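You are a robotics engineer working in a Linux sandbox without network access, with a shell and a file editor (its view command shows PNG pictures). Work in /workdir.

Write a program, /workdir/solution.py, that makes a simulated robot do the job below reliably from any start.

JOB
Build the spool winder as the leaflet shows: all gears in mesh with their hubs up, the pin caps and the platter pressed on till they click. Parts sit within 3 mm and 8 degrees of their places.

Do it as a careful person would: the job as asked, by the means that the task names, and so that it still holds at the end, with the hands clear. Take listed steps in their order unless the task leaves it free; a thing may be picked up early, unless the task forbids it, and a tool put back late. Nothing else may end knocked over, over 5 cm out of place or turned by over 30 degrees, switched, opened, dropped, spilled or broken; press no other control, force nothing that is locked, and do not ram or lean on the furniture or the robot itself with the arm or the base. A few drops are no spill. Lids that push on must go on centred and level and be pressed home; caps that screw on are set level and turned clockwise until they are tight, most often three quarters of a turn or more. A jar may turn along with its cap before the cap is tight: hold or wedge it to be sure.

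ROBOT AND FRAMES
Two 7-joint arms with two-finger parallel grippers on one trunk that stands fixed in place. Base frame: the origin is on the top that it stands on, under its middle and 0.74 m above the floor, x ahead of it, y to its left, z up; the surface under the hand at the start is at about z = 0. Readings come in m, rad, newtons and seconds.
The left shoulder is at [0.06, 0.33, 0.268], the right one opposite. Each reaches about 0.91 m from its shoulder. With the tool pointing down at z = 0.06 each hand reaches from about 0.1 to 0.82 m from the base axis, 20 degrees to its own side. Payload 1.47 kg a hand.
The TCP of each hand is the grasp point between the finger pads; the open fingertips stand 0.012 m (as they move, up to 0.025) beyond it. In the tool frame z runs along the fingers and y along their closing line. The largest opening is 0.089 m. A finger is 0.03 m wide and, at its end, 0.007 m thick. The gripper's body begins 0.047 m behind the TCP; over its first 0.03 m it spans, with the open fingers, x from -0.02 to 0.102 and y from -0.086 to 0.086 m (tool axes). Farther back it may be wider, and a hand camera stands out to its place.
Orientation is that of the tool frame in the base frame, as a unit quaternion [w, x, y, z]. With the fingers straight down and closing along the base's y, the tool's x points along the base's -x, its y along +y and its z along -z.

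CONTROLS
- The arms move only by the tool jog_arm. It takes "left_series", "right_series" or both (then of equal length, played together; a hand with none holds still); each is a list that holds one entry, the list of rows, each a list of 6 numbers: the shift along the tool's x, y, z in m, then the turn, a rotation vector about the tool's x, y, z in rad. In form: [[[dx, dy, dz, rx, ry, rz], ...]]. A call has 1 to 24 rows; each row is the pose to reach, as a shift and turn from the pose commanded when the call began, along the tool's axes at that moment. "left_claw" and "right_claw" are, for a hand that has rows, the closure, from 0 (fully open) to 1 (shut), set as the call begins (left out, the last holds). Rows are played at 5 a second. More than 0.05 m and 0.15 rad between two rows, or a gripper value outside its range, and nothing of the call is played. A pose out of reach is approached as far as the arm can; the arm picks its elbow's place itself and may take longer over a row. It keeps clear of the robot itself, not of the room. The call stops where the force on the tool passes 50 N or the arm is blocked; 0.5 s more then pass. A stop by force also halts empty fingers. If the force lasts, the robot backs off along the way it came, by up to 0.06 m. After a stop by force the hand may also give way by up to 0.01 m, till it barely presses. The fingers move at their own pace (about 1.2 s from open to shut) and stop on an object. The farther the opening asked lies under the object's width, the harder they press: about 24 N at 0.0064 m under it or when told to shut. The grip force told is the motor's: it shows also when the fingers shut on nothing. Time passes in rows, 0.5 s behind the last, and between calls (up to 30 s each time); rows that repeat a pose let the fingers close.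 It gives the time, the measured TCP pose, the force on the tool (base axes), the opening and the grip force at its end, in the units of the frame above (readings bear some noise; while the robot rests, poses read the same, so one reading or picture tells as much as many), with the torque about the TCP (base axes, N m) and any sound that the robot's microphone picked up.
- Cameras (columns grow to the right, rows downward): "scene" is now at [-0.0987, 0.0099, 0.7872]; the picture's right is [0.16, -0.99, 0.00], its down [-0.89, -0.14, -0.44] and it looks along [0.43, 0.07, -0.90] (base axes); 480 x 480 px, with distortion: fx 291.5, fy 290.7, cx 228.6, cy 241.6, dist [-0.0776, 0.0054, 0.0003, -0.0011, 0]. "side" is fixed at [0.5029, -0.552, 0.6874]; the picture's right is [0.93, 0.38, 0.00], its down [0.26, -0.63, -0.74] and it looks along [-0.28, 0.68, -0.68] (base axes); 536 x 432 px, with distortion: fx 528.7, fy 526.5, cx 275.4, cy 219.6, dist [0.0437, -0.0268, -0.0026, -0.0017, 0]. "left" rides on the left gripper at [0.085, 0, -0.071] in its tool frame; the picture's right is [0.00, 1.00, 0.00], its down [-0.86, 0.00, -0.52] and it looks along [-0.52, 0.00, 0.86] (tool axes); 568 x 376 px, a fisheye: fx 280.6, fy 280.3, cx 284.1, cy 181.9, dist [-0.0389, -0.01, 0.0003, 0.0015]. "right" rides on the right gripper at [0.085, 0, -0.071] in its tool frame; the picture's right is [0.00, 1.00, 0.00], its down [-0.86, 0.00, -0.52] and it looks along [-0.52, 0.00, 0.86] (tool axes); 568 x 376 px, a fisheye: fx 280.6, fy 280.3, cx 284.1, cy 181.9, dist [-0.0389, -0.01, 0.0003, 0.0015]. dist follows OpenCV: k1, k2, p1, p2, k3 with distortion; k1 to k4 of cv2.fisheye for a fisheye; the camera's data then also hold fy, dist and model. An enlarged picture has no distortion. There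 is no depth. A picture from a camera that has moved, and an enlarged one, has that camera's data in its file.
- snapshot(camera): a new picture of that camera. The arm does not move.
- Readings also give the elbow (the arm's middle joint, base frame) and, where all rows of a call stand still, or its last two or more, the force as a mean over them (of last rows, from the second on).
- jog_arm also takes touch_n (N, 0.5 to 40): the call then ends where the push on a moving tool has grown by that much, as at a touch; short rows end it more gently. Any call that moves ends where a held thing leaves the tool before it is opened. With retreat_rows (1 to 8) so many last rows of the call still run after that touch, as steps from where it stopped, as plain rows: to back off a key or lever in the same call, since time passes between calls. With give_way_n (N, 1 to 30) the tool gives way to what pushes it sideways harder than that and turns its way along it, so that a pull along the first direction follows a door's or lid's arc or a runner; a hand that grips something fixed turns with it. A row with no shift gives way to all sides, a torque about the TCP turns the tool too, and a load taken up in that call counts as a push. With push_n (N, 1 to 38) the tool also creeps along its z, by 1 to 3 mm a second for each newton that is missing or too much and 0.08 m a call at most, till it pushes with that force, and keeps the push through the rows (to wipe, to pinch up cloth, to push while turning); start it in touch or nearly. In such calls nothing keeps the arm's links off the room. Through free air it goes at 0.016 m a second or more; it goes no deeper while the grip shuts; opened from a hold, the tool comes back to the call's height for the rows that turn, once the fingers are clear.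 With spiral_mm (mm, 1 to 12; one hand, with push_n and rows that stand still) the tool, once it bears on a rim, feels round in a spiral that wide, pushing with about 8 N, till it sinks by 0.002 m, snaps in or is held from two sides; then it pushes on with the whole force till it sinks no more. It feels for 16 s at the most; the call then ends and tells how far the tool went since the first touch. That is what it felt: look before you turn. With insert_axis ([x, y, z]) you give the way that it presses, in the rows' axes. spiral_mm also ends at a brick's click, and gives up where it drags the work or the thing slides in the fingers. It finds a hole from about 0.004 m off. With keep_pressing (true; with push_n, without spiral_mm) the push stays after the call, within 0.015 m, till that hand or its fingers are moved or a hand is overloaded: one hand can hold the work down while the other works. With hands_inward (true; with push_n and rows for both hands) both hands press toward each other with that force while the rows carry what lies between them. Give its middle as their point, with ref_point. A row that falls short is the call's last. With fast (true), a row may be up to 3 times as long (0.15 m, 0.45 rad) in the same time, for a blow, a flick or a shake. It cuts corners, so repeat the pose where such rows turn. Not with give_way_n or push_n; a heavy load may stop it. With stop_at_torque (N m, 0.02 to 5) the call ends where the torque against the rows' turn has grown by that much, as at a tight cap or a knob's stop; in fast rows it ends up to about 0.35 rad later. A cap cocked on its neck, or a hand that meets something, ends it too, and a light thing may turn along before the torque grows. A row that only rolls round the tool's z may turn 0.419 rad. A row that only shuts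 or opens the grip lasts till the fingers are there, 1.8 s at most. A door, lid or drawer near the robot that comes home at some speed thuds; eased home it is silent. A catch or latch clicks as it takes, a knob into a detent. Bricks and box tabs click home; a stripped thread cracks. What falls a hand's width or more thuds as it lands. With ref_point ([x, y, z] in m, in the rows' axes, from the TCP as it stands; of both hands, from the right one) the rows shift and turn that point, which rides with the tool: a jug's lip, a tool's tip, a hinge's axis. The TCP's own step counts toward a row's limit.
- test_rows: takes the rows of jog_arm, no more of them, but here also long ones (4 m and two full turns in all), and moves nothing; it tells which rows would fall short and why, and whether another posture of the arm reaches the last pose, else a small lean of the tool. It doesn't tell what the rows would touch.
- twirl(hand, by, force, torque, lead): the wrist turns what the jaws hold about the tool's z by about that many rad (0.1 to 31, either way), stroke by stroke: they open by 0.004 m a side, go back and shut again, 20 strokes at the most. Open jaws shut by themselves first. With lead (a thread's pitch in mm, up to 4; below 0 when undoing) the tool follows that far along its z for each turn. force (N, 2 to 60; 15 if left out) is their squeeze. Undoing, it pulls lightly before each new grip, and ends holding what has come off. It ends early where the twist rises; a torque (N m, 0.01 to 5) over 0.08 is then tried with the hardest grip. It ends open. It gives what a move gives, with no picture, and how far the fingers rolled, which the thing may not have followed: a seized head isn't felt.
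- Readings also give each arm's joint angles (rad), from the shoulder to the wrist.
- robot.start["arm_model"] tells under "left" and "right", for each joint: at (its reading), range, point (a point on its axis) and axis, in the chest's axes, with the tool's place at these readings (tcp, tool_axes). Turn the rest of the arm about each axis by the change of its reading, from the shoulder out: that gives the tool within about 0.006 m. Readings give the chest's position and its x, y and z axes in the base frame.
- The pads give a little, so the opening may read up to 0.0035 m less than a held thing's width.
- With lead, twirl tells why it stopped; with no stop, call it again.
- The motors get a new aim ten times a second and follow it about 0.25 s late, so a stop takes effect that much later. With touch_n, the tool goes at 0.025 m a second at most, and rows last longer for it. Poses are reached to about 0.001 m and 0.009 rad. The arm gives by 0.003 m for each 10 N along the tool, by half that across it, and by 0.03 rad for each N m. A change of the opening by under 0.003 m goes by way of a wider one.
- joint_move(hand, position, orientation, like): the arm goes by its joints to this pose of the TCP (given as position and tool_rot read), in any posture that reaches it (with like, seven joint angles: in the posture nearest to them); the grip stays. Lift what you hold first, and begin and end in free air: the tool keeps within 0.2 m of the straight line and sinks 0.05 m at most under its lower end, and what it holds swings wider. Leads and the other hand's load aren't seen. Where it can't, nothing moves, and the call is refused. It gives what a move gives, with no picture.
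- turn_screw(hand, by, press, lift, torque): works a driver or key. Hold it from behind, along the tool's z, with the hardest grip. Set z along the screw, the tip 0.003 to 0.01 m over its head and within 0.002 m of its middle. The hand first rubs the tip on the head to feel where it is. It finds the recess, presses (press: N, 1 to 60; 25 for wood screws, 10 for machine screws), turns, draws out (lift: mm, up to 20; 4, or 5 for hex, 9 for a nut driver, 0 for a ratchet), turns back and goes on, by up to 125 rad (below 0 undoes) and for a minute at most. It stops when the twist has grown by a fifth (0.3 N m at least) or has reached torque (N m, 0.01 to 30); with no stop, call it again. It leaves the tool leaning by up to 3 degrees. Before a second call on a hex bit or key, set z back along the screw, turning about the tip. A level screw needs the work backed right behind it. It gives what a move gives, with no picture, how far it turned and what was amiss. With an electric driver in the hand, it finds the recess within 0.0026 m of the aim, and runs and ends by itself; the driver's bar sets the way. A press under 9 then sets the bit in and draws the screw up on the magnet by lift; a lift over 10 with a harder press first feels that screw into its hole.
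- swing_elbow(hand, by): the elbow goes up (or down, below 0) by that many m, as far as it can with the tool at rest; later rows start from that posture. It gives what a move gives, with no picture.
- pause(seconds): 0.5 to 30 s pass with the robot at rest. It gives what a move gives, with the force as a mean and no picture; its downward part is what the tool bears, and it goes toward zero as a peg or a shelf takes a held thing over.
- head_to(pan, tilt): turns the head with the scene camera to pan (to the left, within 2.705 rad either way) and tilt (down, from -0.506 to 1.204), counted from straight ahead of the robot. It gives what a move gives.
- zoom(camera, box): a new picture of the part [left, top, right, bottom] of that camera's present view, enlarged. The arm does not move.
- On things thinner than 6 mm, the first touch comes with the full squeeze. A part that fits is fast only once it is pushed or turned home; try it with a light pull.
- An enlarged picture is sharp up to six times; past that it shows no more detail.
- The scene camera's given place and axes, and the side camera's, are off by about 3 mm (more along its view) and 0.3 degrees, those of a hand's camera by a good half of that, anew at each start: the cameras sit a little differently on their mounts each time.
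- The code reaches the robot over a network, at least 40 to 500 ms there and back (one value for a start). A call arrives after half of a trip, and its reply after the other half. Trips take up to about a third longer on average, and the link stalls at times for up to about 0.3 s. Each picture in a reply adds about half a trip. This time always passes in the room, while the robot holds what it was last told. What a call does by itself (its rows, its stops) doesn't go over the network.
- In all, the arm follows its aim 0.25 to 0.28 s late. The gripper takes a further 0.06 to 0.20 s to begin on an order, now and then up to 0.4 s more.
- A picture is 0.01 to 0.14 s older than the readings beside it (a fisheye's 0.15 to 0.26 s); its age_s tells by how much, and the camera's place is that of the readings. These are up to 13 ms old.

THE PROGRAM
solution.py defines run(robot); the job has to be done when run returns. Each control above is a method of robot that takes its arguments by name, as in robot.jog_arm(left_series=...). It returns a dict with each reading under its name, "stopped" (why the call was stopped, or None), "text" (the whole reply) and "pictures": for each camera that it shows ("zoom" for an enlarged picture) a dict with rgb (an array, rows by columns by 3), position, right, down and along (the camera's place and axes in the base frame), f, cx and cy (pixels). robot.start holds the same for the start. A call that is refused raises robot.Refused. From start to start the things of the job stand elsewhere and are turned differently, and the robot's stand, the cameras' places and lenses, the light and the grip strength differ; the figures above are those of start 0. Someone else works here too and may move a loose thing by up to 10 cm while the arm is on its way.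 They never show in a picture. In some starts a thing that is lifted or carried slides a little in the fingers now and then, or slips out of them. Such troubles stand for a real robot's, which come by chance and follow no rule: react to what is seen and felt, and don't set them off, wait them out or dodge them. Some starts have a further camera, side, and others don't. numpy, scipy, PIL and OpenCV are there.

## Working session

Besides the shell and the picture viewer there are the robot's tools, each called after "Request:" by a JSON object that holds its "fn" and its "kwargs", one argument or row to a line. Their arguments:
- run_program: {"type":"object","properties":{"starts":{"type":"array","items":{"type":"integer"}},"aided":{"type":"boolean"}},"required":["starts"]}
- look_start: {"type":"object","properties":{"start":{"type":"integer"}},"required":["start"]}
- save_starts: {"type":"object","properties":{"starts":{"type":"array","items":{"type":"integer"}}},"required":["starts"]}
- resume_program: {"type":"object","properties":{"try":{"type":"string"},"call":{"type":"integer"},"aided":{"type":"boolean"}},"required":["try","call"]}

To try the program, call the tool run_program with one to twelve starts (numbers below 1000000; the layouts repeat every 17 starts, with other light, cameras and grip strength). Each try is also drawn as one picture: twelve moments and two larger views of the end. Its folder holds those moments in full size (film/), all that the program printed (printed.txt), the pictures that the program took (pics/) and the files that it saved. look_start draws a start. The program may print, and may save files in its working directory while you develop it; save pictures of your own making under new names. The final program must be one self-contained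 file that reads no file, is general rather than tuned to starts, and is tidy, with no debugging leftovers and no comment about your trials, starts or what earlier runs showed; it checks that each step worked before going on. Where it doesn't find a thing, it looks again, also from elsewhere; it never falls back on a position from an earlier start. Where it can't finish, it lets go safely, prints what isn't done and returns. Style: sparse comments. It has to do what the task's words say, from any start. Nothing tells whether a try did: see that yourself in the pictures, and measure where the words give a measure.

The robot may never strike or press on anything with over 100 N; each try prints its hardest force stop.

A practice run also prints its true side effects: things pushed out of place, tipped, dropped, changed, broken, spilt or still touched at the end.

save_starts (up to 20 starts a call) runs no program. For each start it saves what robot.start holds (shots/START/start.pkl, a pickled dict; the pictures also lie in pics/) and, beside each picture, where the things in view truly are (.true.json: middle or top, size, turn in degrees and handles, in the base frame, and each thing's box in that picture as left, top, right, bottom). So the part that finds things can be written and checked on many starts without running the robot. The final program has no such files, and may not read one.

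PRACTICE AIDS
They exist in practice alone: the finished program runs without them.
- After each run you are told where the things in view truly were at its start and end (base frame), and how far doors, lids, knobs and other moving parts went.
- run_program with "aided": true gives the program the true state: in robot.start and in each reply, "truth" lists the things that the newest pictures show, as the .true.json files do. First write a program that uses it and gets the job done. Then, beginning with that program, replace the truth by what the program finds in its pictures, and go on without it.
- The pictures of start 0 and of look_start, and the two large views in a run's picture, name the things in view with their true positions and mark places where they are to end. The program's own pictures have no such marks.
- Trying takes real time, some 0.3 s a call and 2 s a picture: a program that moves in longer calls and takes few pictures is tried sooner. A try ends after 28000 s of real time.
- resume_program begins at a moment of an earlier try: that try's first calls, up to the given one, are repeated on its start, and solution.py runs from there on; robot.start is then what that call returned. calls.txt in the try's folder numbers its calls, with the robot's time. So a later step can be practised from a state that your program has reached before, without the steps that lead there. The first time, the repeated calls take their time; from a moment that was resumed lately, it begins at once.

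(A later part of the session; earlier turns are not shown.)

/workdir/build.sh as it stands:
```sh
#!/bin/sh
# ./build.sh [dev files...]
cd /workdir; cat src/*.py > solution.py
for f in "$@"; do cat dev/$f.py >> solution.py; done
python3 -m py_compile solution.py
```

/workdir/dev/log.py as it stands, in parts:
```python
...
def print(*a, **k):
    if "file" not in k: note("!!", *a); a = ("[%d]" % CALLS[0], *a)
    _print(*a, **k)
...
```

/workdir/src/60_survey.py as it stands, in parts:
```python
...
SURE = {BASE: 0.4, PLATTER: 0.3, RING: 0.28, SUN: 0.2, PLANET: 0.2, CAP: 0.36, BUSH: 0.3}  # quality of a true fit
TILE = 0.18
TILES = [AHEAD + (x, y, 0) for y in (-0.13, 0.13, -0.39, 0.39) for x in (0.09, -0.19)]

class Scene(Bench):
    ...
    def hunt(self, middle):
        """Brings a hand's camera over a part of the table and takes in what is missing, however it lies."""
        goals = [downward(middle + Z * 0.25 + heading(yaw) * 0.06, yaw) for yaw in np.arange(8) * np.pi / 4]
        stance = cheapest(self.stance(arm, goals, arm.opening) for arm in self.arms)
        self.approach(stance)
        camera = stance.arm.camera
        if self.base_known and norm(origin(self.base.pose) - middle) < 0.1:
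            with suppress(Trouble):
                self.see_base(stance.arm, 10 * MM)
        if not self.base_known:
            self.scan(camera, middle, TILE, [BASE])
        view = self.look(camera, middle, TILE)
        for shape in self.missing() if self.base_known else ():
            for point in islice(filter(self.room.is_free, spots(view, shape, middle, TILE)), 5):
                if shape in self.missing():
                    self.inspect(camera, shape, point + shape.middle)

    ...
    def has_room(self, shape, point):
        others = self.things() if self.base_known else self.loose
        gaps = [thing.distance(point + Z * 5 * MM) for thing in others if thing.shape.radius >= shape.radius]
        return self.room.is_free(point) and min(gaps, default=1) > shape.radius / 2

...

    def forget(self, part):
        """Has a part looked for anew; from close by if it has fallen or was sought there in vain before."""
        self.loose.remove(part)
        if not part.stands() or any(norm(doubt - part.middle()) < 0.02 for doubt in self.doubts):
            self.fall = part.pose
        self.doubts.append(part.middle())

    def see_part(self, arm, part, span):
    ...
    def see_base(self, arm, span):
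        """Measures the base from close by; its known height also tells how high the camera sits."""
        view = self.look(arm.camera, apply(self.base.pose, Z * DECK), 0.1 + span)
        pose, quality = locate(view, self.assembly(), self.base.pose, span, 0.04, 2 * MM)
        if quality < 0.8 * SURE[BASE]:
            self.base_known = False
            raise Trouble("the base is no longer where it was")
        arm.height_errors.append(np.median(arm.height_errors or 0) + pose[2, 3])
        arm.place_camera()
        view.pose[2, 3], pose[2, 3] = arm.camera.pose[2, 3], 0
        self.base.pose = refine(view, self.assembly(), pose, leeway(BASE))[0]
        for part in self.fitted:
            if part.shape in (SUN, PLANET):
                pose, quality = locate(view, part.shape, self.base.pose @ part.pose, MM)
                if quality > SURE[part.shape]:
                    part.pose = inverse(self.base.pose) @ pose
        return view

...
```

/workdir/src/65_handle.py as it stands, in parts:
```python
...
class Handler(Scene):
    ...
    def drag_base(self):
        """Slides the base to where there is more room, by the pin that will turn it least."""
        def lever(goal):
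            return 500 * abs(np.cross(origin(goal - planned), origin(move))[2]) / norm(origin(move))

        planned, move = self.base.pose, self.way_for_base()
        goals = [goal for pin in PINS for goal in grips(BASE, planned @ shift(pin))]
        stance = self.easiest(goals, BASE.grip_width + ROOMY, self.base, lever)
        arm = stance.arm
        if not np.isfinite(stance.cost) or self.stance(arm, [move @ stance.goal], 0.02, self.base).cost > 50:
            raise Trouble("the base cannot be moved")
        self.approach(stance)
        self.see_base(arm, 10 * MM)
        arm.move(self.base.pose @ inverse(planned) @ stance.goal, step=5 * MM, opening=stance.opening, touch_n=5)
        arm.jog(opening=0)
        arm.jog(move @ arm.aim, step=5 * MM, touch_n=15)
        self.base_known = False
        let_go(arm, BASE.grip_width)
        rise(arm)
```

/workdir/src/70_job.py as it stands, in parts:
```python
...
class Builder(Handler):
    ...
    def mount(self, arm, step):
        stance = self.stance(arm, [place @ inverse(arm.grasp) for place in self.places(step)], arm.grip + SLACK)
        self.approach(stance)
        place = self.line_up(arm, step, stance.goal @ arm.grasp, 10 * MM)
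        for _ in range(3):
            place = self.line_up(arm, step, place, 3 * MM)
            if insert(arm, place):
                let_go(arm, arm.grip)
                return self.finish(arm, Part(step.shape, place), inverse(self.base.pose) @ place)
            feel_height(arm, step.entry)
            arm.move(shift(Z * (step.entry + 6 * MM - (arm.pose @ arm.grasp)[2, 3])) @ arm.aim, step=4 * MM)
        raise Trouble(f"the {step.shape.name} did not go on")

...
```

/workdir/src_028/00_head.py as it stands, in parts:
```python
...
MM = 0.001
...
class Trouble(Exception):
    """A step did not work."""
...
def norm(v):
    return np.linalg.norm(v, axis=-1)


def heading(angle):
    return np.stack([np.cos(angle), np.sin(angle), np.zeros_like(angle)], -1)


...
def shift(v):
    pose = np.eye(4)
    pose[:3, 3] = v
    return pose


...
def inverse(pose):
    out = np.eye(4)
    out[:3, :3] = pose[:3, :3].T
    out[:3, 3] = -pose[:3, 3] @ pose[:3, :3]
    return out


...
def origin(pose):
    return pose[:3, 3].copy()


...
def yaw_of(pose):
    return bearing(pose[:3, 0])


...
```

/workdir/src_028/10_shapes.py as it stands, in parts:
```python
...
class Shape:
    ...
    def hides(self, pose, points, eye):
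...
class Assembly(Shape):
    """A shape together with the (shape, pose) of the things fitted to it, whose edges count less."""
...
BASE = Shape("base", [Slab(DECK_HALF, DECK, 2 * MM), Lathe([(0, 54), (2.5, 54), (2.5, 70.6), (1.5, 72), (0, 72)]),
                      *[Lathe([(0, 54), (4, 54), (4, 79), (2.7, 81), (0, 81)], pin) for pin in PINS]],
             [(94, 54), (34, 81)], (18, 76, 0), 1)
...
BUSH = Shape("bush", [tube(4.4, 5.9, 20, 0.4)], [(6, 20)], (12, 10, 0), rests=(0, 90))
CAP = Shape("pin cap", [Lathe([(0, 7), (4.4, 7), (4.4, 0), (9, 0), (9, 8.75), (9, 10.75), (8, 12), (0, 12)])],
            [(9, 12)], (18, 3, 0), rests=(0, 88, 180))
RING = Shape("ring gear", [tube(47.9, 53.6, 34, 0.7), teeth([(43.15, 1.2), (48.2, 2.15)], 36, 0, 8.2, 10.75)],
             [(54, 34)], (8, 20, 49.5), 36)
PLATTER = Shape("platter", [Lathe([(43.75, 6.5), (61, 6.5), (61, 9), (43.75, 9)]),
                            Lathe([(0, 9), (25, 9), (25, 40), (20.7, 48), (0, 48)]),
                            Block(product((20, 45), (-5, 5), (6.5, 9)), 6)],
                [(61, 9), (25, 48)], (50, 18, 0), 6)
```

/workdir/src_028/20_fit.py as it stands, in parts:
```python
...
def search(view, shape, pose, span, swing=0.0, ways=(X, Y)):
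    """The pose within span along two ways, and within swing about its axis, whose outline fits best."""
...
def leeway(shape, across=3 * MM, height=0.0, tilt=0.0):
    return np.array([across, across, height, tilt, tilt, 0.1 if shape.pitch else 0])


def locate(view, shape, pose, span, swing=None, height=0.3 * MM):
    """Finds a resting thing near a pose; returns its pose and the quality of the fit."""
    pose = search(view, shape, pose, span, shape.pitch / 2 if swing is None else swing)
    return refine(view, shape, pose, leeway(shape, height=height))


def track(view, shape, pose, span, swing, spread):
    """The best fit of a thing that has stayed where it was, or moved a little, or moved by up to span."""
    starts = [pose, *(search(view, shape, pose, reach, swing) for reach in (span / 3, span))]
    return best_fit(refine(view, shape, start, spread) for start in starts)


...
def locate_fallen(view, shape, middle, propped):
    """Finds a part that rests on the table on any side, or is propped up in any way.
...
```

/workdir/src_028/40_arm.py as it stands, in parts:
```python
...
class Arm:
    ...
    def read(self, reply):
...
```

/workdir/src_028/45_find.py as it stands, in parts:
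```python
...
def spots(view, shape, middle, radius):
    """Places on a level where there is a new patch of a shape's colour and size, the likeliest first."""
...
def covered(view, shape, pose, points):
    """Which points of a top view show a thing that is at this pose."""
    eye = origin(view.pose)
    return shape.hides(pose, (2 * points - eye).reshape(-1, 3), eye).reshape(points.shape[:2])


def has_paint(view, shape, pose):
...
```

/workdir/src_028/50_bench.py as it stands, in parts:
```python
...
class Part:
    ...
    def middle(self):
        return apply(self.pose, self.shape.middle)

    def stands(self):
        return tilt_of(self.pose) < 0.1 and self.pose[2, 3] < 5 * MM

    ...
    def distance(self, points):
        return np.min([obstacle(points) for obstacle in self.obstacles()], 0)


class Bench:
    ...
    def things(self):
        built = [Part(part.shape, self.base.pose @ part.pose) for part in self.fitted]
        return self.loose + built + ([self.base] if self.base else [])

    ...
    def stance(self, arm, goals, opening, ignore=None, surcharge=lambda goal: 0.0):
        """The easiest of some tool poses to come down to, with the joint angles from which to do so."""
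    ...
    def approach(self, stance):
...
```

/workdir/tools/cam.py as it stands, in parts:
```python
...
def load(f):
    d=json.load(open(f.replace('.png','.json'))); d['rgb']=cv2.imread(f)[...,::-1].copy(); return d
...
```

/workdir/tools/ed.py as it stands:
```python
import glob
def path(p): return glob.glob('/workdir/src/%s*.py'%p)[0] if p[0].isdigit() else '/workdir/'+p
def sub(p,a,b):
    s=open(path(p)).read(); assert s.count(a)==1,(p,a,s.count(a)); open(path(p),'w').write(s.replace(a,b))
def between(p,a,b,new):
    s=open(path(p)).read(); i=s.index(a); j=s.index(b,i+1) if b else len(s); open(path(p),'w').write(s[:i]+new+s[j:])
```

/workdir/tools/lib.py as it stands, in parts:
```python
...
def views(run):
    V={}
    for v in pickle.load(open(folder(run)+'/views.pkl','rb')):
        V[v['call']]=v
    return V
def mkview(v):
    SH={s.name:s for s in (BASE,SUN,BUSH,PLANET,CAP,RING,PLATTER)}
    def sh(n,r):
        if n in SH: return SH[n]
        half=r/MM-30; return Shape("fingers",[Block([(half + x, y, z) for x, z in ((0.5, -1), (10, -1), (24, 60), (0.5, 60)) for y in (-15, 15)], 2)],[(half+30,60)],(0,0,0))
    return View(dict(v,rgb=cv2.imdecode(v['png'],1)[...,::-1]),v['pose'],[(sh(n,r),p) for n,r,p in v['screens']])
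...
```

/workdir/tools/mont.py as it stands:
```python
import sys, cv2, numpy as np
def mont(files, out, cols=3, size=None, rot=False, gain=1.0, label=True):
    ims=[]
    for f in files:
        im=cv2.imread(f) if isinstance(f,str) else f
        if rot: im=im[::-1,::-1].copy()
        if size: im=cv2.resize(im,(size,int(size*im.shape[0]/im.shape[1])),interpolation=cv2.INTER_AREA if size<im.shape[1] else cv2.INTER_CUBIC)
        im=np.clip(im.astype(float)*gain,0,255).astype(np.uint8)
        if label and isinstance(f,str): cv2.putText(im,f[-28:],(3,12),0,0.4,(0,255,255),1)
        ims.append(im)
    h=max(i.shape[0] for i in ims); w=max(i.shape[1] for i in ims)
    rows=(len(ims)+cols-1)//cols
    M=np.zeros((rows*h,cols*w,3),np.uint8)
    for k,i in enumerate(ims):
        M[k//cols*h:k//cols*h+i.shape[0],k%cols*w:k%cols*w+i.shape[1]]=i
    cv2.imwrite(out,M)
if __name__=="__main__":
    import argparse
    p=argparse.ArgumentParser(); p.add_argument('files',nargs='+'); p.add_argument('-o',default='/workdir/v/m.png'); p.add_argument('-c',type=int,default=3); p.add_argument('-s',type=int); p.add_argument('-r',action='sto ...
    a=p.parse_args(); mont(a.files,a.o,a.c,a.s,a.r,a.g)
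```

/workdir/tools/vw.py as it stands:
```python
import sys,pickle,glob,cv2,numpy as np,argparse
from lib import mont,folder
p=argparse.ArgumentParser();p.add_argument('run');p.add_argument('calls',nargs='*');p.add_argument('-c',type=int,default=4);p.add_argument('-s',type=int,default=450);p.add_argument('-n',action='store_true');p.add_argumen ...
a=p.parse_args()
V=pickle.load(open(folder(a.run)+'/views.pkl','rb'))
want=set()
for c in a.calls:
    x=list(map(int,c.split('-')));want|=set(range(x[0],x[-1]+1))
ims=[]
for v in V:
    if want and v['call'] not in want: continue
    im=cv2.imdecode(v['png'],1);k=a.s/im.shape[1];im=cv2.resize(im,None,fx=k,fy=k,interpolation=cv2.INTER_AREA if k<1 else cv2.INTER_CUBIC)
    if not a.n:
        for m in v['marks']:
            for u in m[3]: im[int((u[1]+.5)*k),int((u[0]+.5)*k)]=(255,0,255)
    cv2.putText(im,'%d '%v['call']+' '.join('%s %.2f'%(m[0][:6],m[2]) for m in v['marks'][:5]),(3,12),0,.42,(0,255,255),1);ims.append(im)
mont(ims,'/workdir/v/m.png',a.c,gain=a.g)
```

View /workdir/v/m.png

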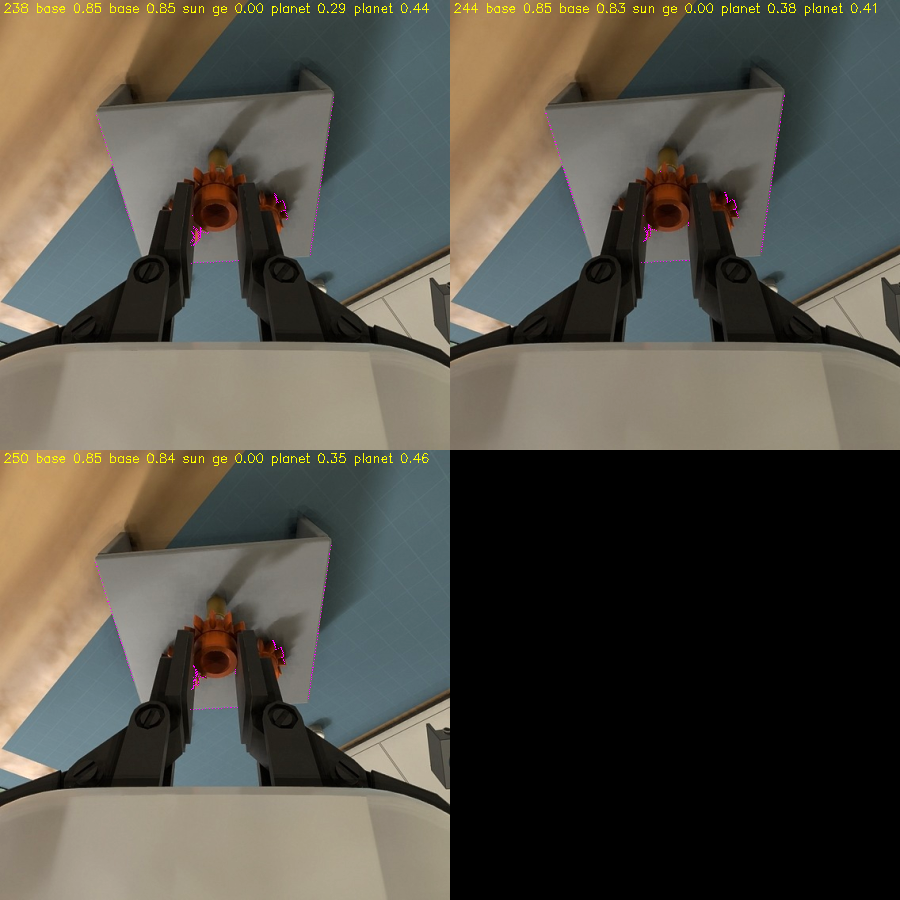

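```bash
cd /workdir/tools && python3 - <<'E'
from lib import *
import tracemalloc
V=views('29s137'); v=mkview(V[79])
tracemalloc.start(); t=time.time()
print(list(spots(v,BUSH,np.array([.39,.189,0]),TILE)), tracemalloc.get_traced_memory()[1]/1e6, time.time()-t)
tracemalloc.reset_peak(); v=mkview(V[80]); locate_fallen(v,BUSH,np.array([.2088,.353,.01]),False); print(tracemalloc.get_traced_memory()[1]/1e6)
E
python3 - <<'E'
from ed import *
sub('45','''    eye = origin(view.pose)
    return shape.hides(pose, (2 * points - eye).reshape(-1, 3), eye).reshape(points.shape[:2])
''','''    eye = origin(view.pose)
    batches = np.array_split((2 * points - eye).reshape(-1, 3), 16)
    return np.concatenate([shape.hides(pose, batch, eye) for batch in batches]).reshape(points.shape[:2])
''')
E
python3 - <<'E'
from lib import *
import tracemalloc
V=views('29s137'); v=mkview(V[79])
tracemalloc.start(); t=time.time()
print(list(spots(v,BUSH,np.array([.39,.189,0]),TILE)), tracemalloc.get_traced_memory()[1]/1e6, time.time()-t)
E
```

```text
[array([0.21, 0.35, 0.  ]), array([0.53, 0.36, 0.  ]), array([0.53, 0.34, 0.  ]), array([0.53, 0.1 , 0.  ]), array([0.53, 0.26, 0.  ]), array([0.53, 0.3 , 0.  ]), array([0.49, 0.33, 0.  ]), array([0.53, 0.23, 0.  ]), array([0.53, 0.28, 0.  ]), array([0.45, 0.22, 0.  ]), array([0.53, 0.2 , 0.  ]), array([0.53, 0.32, 0.  ]), array([0.53, 0.16, 0.  ]), array([0.53, 0.18, 0.  ]), array([0.53, 0.12, 0.  ]), array([0.53, 0.14, 0.  ])] 235.615869 0.7668685913085938
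33.93693
[array([0.21, 0.35, 0.  ]), array([0.53, 0.36, 0.  ]), array([0.53, 0.34, 0.  ]), array([0.53, 0.1 , 0.  ]), array([0.53, 0.26, 0.  ]), array([0.53, 0.3 , 0.  ]), array([0.49, 0.33, 0.  ]), array([0.53, 0.23, 0.  ]), array([0.53, 0.28, 0.  ]), array([0.45, 0.22, 0.  ]), array([0.53, 0.2 , 0.  ]), array([0.53, 0.32, 0.  ]), array([0.53, 0.16, 0.  ]), array([0.53, 0.18, 0.  ]), array([0.53, 0.12, 0.  ]), array([0.53, 0.14, 0.  ])] 25.965957 0.6258668899536133
```

```bash
cd /workdir && grep "== found" runs/029_start137/log.txt | sed -E "s/\('(plane|pin c|platt|ring |sun g)'[^)]*\),? ?//g" | cut -c1-200; cd tools; python3 vw.py 29s137 74 75 77 79 -c 2 -s 450
```

```text
  47     8 == found [('bush', 390, 189, 0), ('bush', 392, 178, 0), ('bush', 210, 319, 0), ] (375.1 400.0 0.0 y-84.9 t0.0) missing []
  75    97 == found [('bush', 390, 189, 0), ('bush', 210, 319, 0), ('bush', 375, 258, 0)] (377.9 390.2 0.0 y-85.0 t0.0) missing []
  80   103 == found [('bush', 210, 319, 0), ('bush', 375, 258, 0), ('bush', 209, 353, 0)] (377.9 390.2 0.0 y-85.0 t0.0) missing []
```

View /workdir/v/m.png

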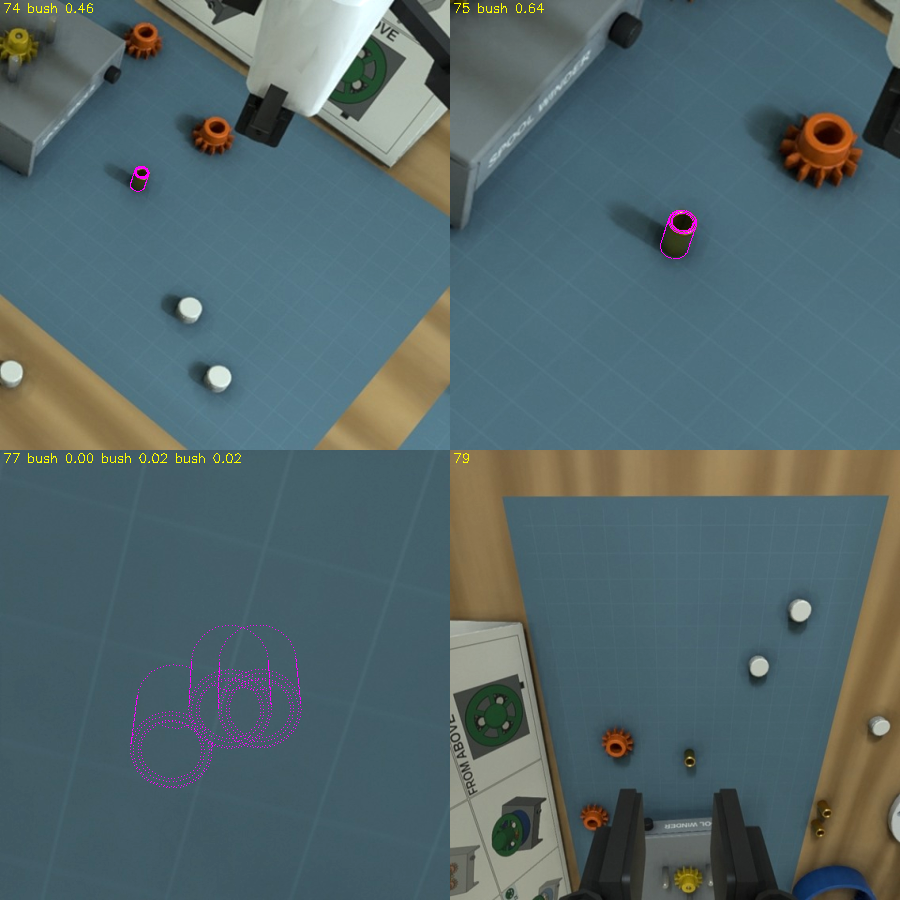

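```bash
cd /workdir && python3 - <<'E'
import glob,re,numpy as np
D={}
for f in sorted(glob.glob('runs/02[2-9]*/log.txt')):
    L=open(f).read().split('\n')
    for i,l in enumerate(L):
        m=re.search(r'== found.*\] \(([-\d.]+) ([-\d.]+) [-\d.]+ y([-\d.]+)',l)
        if m:
            a=np.array(m.groups(),float)
            for l2 in L[i:]:
                m=re.search(r'fit base \(([-\d.]+) ([-\d.]+) [-\d.]+ y([-\d.]+).* q([\d.]+)',l2)
                if m:
                    b=np.array(m.groups(),float)
                    if b[3]>.3: D[f.split('start')[1][:-8]]=b[:3]-a
                    else: print('fail',f,b,a)
                    break
            break
A=np.array(list(D.values())); print(len(A),A.mean(0),A.std(0),abs(A).max(0))
print(sorted([(round(abs(v[:2]).max(),1),k) for k,v in D.items()])[-10:])
E
```

```text
fail runs/023_start81/log.txt [ 2.967e+02  2.362e+02 -4.560e+01  7.000e-02] [287.8 237.4 -44. ]
65 [-0.00923077  0.19692308  5.62      ] [ 3.36693072  3.46112339 44.26285194] [  8.9  10.8 359.7]
[(np.float64(5.8), '64'), (np.float64(6.2), '120'), (np.float64(6.5), '130'), (np.float64(7.0), '87'), (np.float64(7.0), '91'), (np.float64(7.4), '129'), (np.float64(7.8), '81'), (np.float64(8.9), '141'), (np.float64(9.3), '137'), (np.float64(10.8), '56')]
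```

```bash
cd /workdir/tools && python3 - <<'E'
from ed import *
sub('60','''    def forget(self, part):
        """Has a part looked for anew; from close by if it has fallen or was sought there in vain before."""
        self.loose.remove(part)
        if not part.stands() or any(norm(doubt - part.middle()) < 0.02 for doubt in self.doubts):
            self.fall = part.pose
        self.doubts.append(part.middle())
''','''    def forget(self, thing):
        """Has a thing looked for anew; from close by if it has fallen or was sought there in vain before."""
        if thing is self.base:
            self.base_known = False
        else:
            self.loose.remove(thing)
        if not thing.stands() or any(norm(doubt - thing.middle()) < 0.02 for doubt in self.doubts):
            self.fall = thing.pose
        self.doubts.append(thing.middle())
''')
sub('60','''            self.base_known = False
            raise Trouble("the base is no longer''','''            self.forget(self.base)
            raise Trouble("the base is no longer''')
sub('60','''        others = self.things() if self.base_known else self.loose
        gaps = [thing.distance(point + Z * 5 * MM) for thing in others if thing.shape.radius >= shape.radius]
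''','''        """Whether a further thing may stand there; two cameras may see the same one a little apart."""
        others = self.things() if self.base_known else self.loose
        gaps = [thing.distance(point + Z * 5 * MM) - 12 * MM * (thing.shape is shape)
                for thing in others if thing.shape.radius >= shape.radius]
''')
E
python3 - <<'E'
from lib import *
rng=np.random.default_rng(0)
R={}
for s in range(131,139):
    V=views('29s%d'%s); done=set()
    for c,v in V.items():
        if not v['marks'] or v['pose'][2,3]>.27 or v['pose'][2,3]<.22: continue
        name,pose,q=max([m[:3] for m in v['marks'] if m[0]==v['marks'][0][0]],key=lambda m:m[2])
        if name in done or pose[2,3]>.005 or q<.3: continue
        done.add(name); sh={x.name:x for x in SURE}[name]; view=mkview(v)
        for e in (10,13,16):
            for span in (10 if sh is BASE else 12,16):
                p0=shift(heading(rng.integers(4)*np.pi/2+rng.normal()*.3)*e*MM)@pose
                view.screens=[(k,p0@inverse(pose)@p if k is sh and norm(origin(p-pose))<.02 else p) for k,p in mkview(v).screens]
                p,qq=locate(view,BASE,p0,span*MM,.04,2*MM) if sh is BASE else track(view,sh,p0,span*MM,sh.pitch/2,leeway(sh,height=.3*MM))
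                R.setdefault((name,span,e),[]).append('+' if norm(origin(p-pose))<1.5*MM else '-' if qq<.8*SURE[sh] else 'W')
for n in sorted({k[:2] for k in R}): print(n,[''.join(R[(*n,e)]) for e in (10,13,16)])
E
```

```text
('base', 10) ['++++++++', '+W++WW--', '-W--W---']
('base', 16) ['++++++++', '++++++++', '++++++++']
('bush', 12) ['++++++++', '++++++++', '--WW-+--']
('bush', 16) ['++++++++', '++++++++', '++++++++']
('pin cap', 12) ['++++++++', '++++++++', '++++-++-']
('pin cap', 16) ['++++++++', '++++++++', '++++++++']
('planet gear', 12) ['++++++++', '++++++++', 'W+++++-+']
('planet gear', 16) ['++++++++', '++++++++', '++++++++']
('platter', 12) ['++++++++', '++++++++', '++++++++']
('platter', 16) ['++++++++', '++++++++', '++++++++']
('ring gear', 12) ['++++++++', '++++++++', '-+++++++']
('ring gear', 16) ['++++++++', '++++++++', '++++++++']
('sun gear', 12) ['++++++++', '++++++++', '++++-+W-']
('sun gear', 16) ['++++++++', '++++++++', '++++++++']
```

```bash
cd /workdir/tools && python3 - <<'E'
from lib import *
from multiprocessing import Pool
def one(s):
    rng=np.random.default_rng(s); out=[]
    V=views('29s%d'%s)
    for c,v in V.items():
        if not v['marks'] or v['marks'][0][0]!='base' or v['pose'][2,3]>.27 or v['pose'][2,3]<.225: continue
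        view=mkview(v); load=[k.name for k,p in view.screens if k.name!='fingers' and p[2,3]>.1]
        if not load or load[0] in('bush','planet gear') and rng.random()<.66: continue
        pose=v['marks'][0][1]; b=[p for k,p in view.screens if k is BASE][0]
        A=Assembly(BASE,[(k,inverse(b)@p) for k,p in view.screens if k in(CAP,RING,PLATTER) and .05<p[2,3]<.09])
        p0=shift(np.r_[rng.normal(0,2*MM,2),0])@b
        p,q=locate(view,A,p0,16*MM,.04,2*MM)
        out.append((load[0],round(norm(origin(p-pose))*1e3,1)))
    return out
R={}
for s in range(131,143):
    for n,e in one(s): R.setdefault(n,[]).append(float(e))
for n in R: print(n,len(R[n]),sorted(R[n])[-5:])
E
```

```text
sun gear 13 [0.2, 0.2, 0.3, 0.6, 2.5]
planet gear 9 [0.1, 0.3, 0.6, 0.6, 0.8]
pin cap 36 [0.5, 0.6, 0.6, 0.9, 2.1]
ring gear 12 [0.2, 0.3, 0.3, 0.4, 0.7]
platter 12 [0.2, 0.4, 0.5, 0.6, 0.6]
bush 12 [0.4, 0.9, 0.9, 1.6, 2.9]
```

```bash
cd /workdir/tools && cat > /tmp/bt.py <<'E'
import sys; sys.path[:0]=['/workdir/tools']
from lib import *
def cases(runs):
  for r in runs:
    V=views(r)
    for c,v in V.items():
        if not v['marks'] or v['marks'][0][0]!='base' or v['pose'][2,3]>.27 or v['pose'][2,3]<.225: continue
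        view=mkview(v); load=[k.name for k,p in view.screens if k.name!='fingers' and p[2,3]>.1]
        if not load: continue
        pose=v['marks'][0][1]; b=[p for k,p in view.screens if k is BASE][0]
        A=Assembly(BASE,[(k,inverse(b)@p) for k,p in view.screens if k in(CAP,RING,PLATTER) and .05<p[2,3]<.09])
        yield r,c,view,load[0],pose,v['marks'][0][2],b,A
E
python3 - <<'E'
exec(open('/tmp/bt.py').read())
rng=np.random.default_rng(1); n=0
for r,c,view,load,pose,q0,b,A in cases(['29s%d'%s for s in range(131,143)]):
    if load not in('sun gear','bush','pin cap'): continue
    p0=shift(np.r_[rng.normal(0,2*MM,2),0])@b; n+=1
    for span in (10,16):
        p,q=locate(view,A,p0,span*MM,.04,2*MM)
        if norm(origin(p-pose))>1.2*MM: print(r,c,load,span,origin(p-pose)*1e3,'%.1f'%np.degrees(yaw_of(p)-yaw_of(pose)),'%.2f %.2f'%(q,q0))
print(n)
E
```

```text
29s134 99 bush 10 [1.06 2.38 1.49] -0.0 0.66 0.59
29s134 99 bush 16 [1.1  2.4  1.51] 0.0 0.65 0.59
29s138 86 bush 16 [ 0.18 -1.31 -0.83] 0.1 0.61 0.71
29s140 69 bush 16 [ 0.12 -1.03 -1.2 ] -0.1 0.59 0.66
85
```

```bash
cd /workdir/tools && python3 - <<'E'
from ed import *
sub('60','''TILE = 0.18
''','''ROUGH = 16 * MM  # how far off a place may be that was seen from afar
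TILE = 0.18
''')
sub('60','self.see_base(stance.arm, 10 * MM)','self.see_base(stance.arm, ROUGH)')
sub('65','self.see_base(arm, 10 * MM)','self.see_base(arm, ROUGH)')
sub('70','stance.goal @ arm.grasp, 10 * MM)','stance.goal @ arm.grasp, ROUGH)')
sub('65','''        self.approach(stance)
        self.see_part(arm, part, 12 * MM)
''','''        self.approach(stance)
        self.see_part(arm, part, ROUGH if part.stands() else 12 * MM)
''')
E
cd /workdir; ./build.sh log
```

```text
(no output)
```

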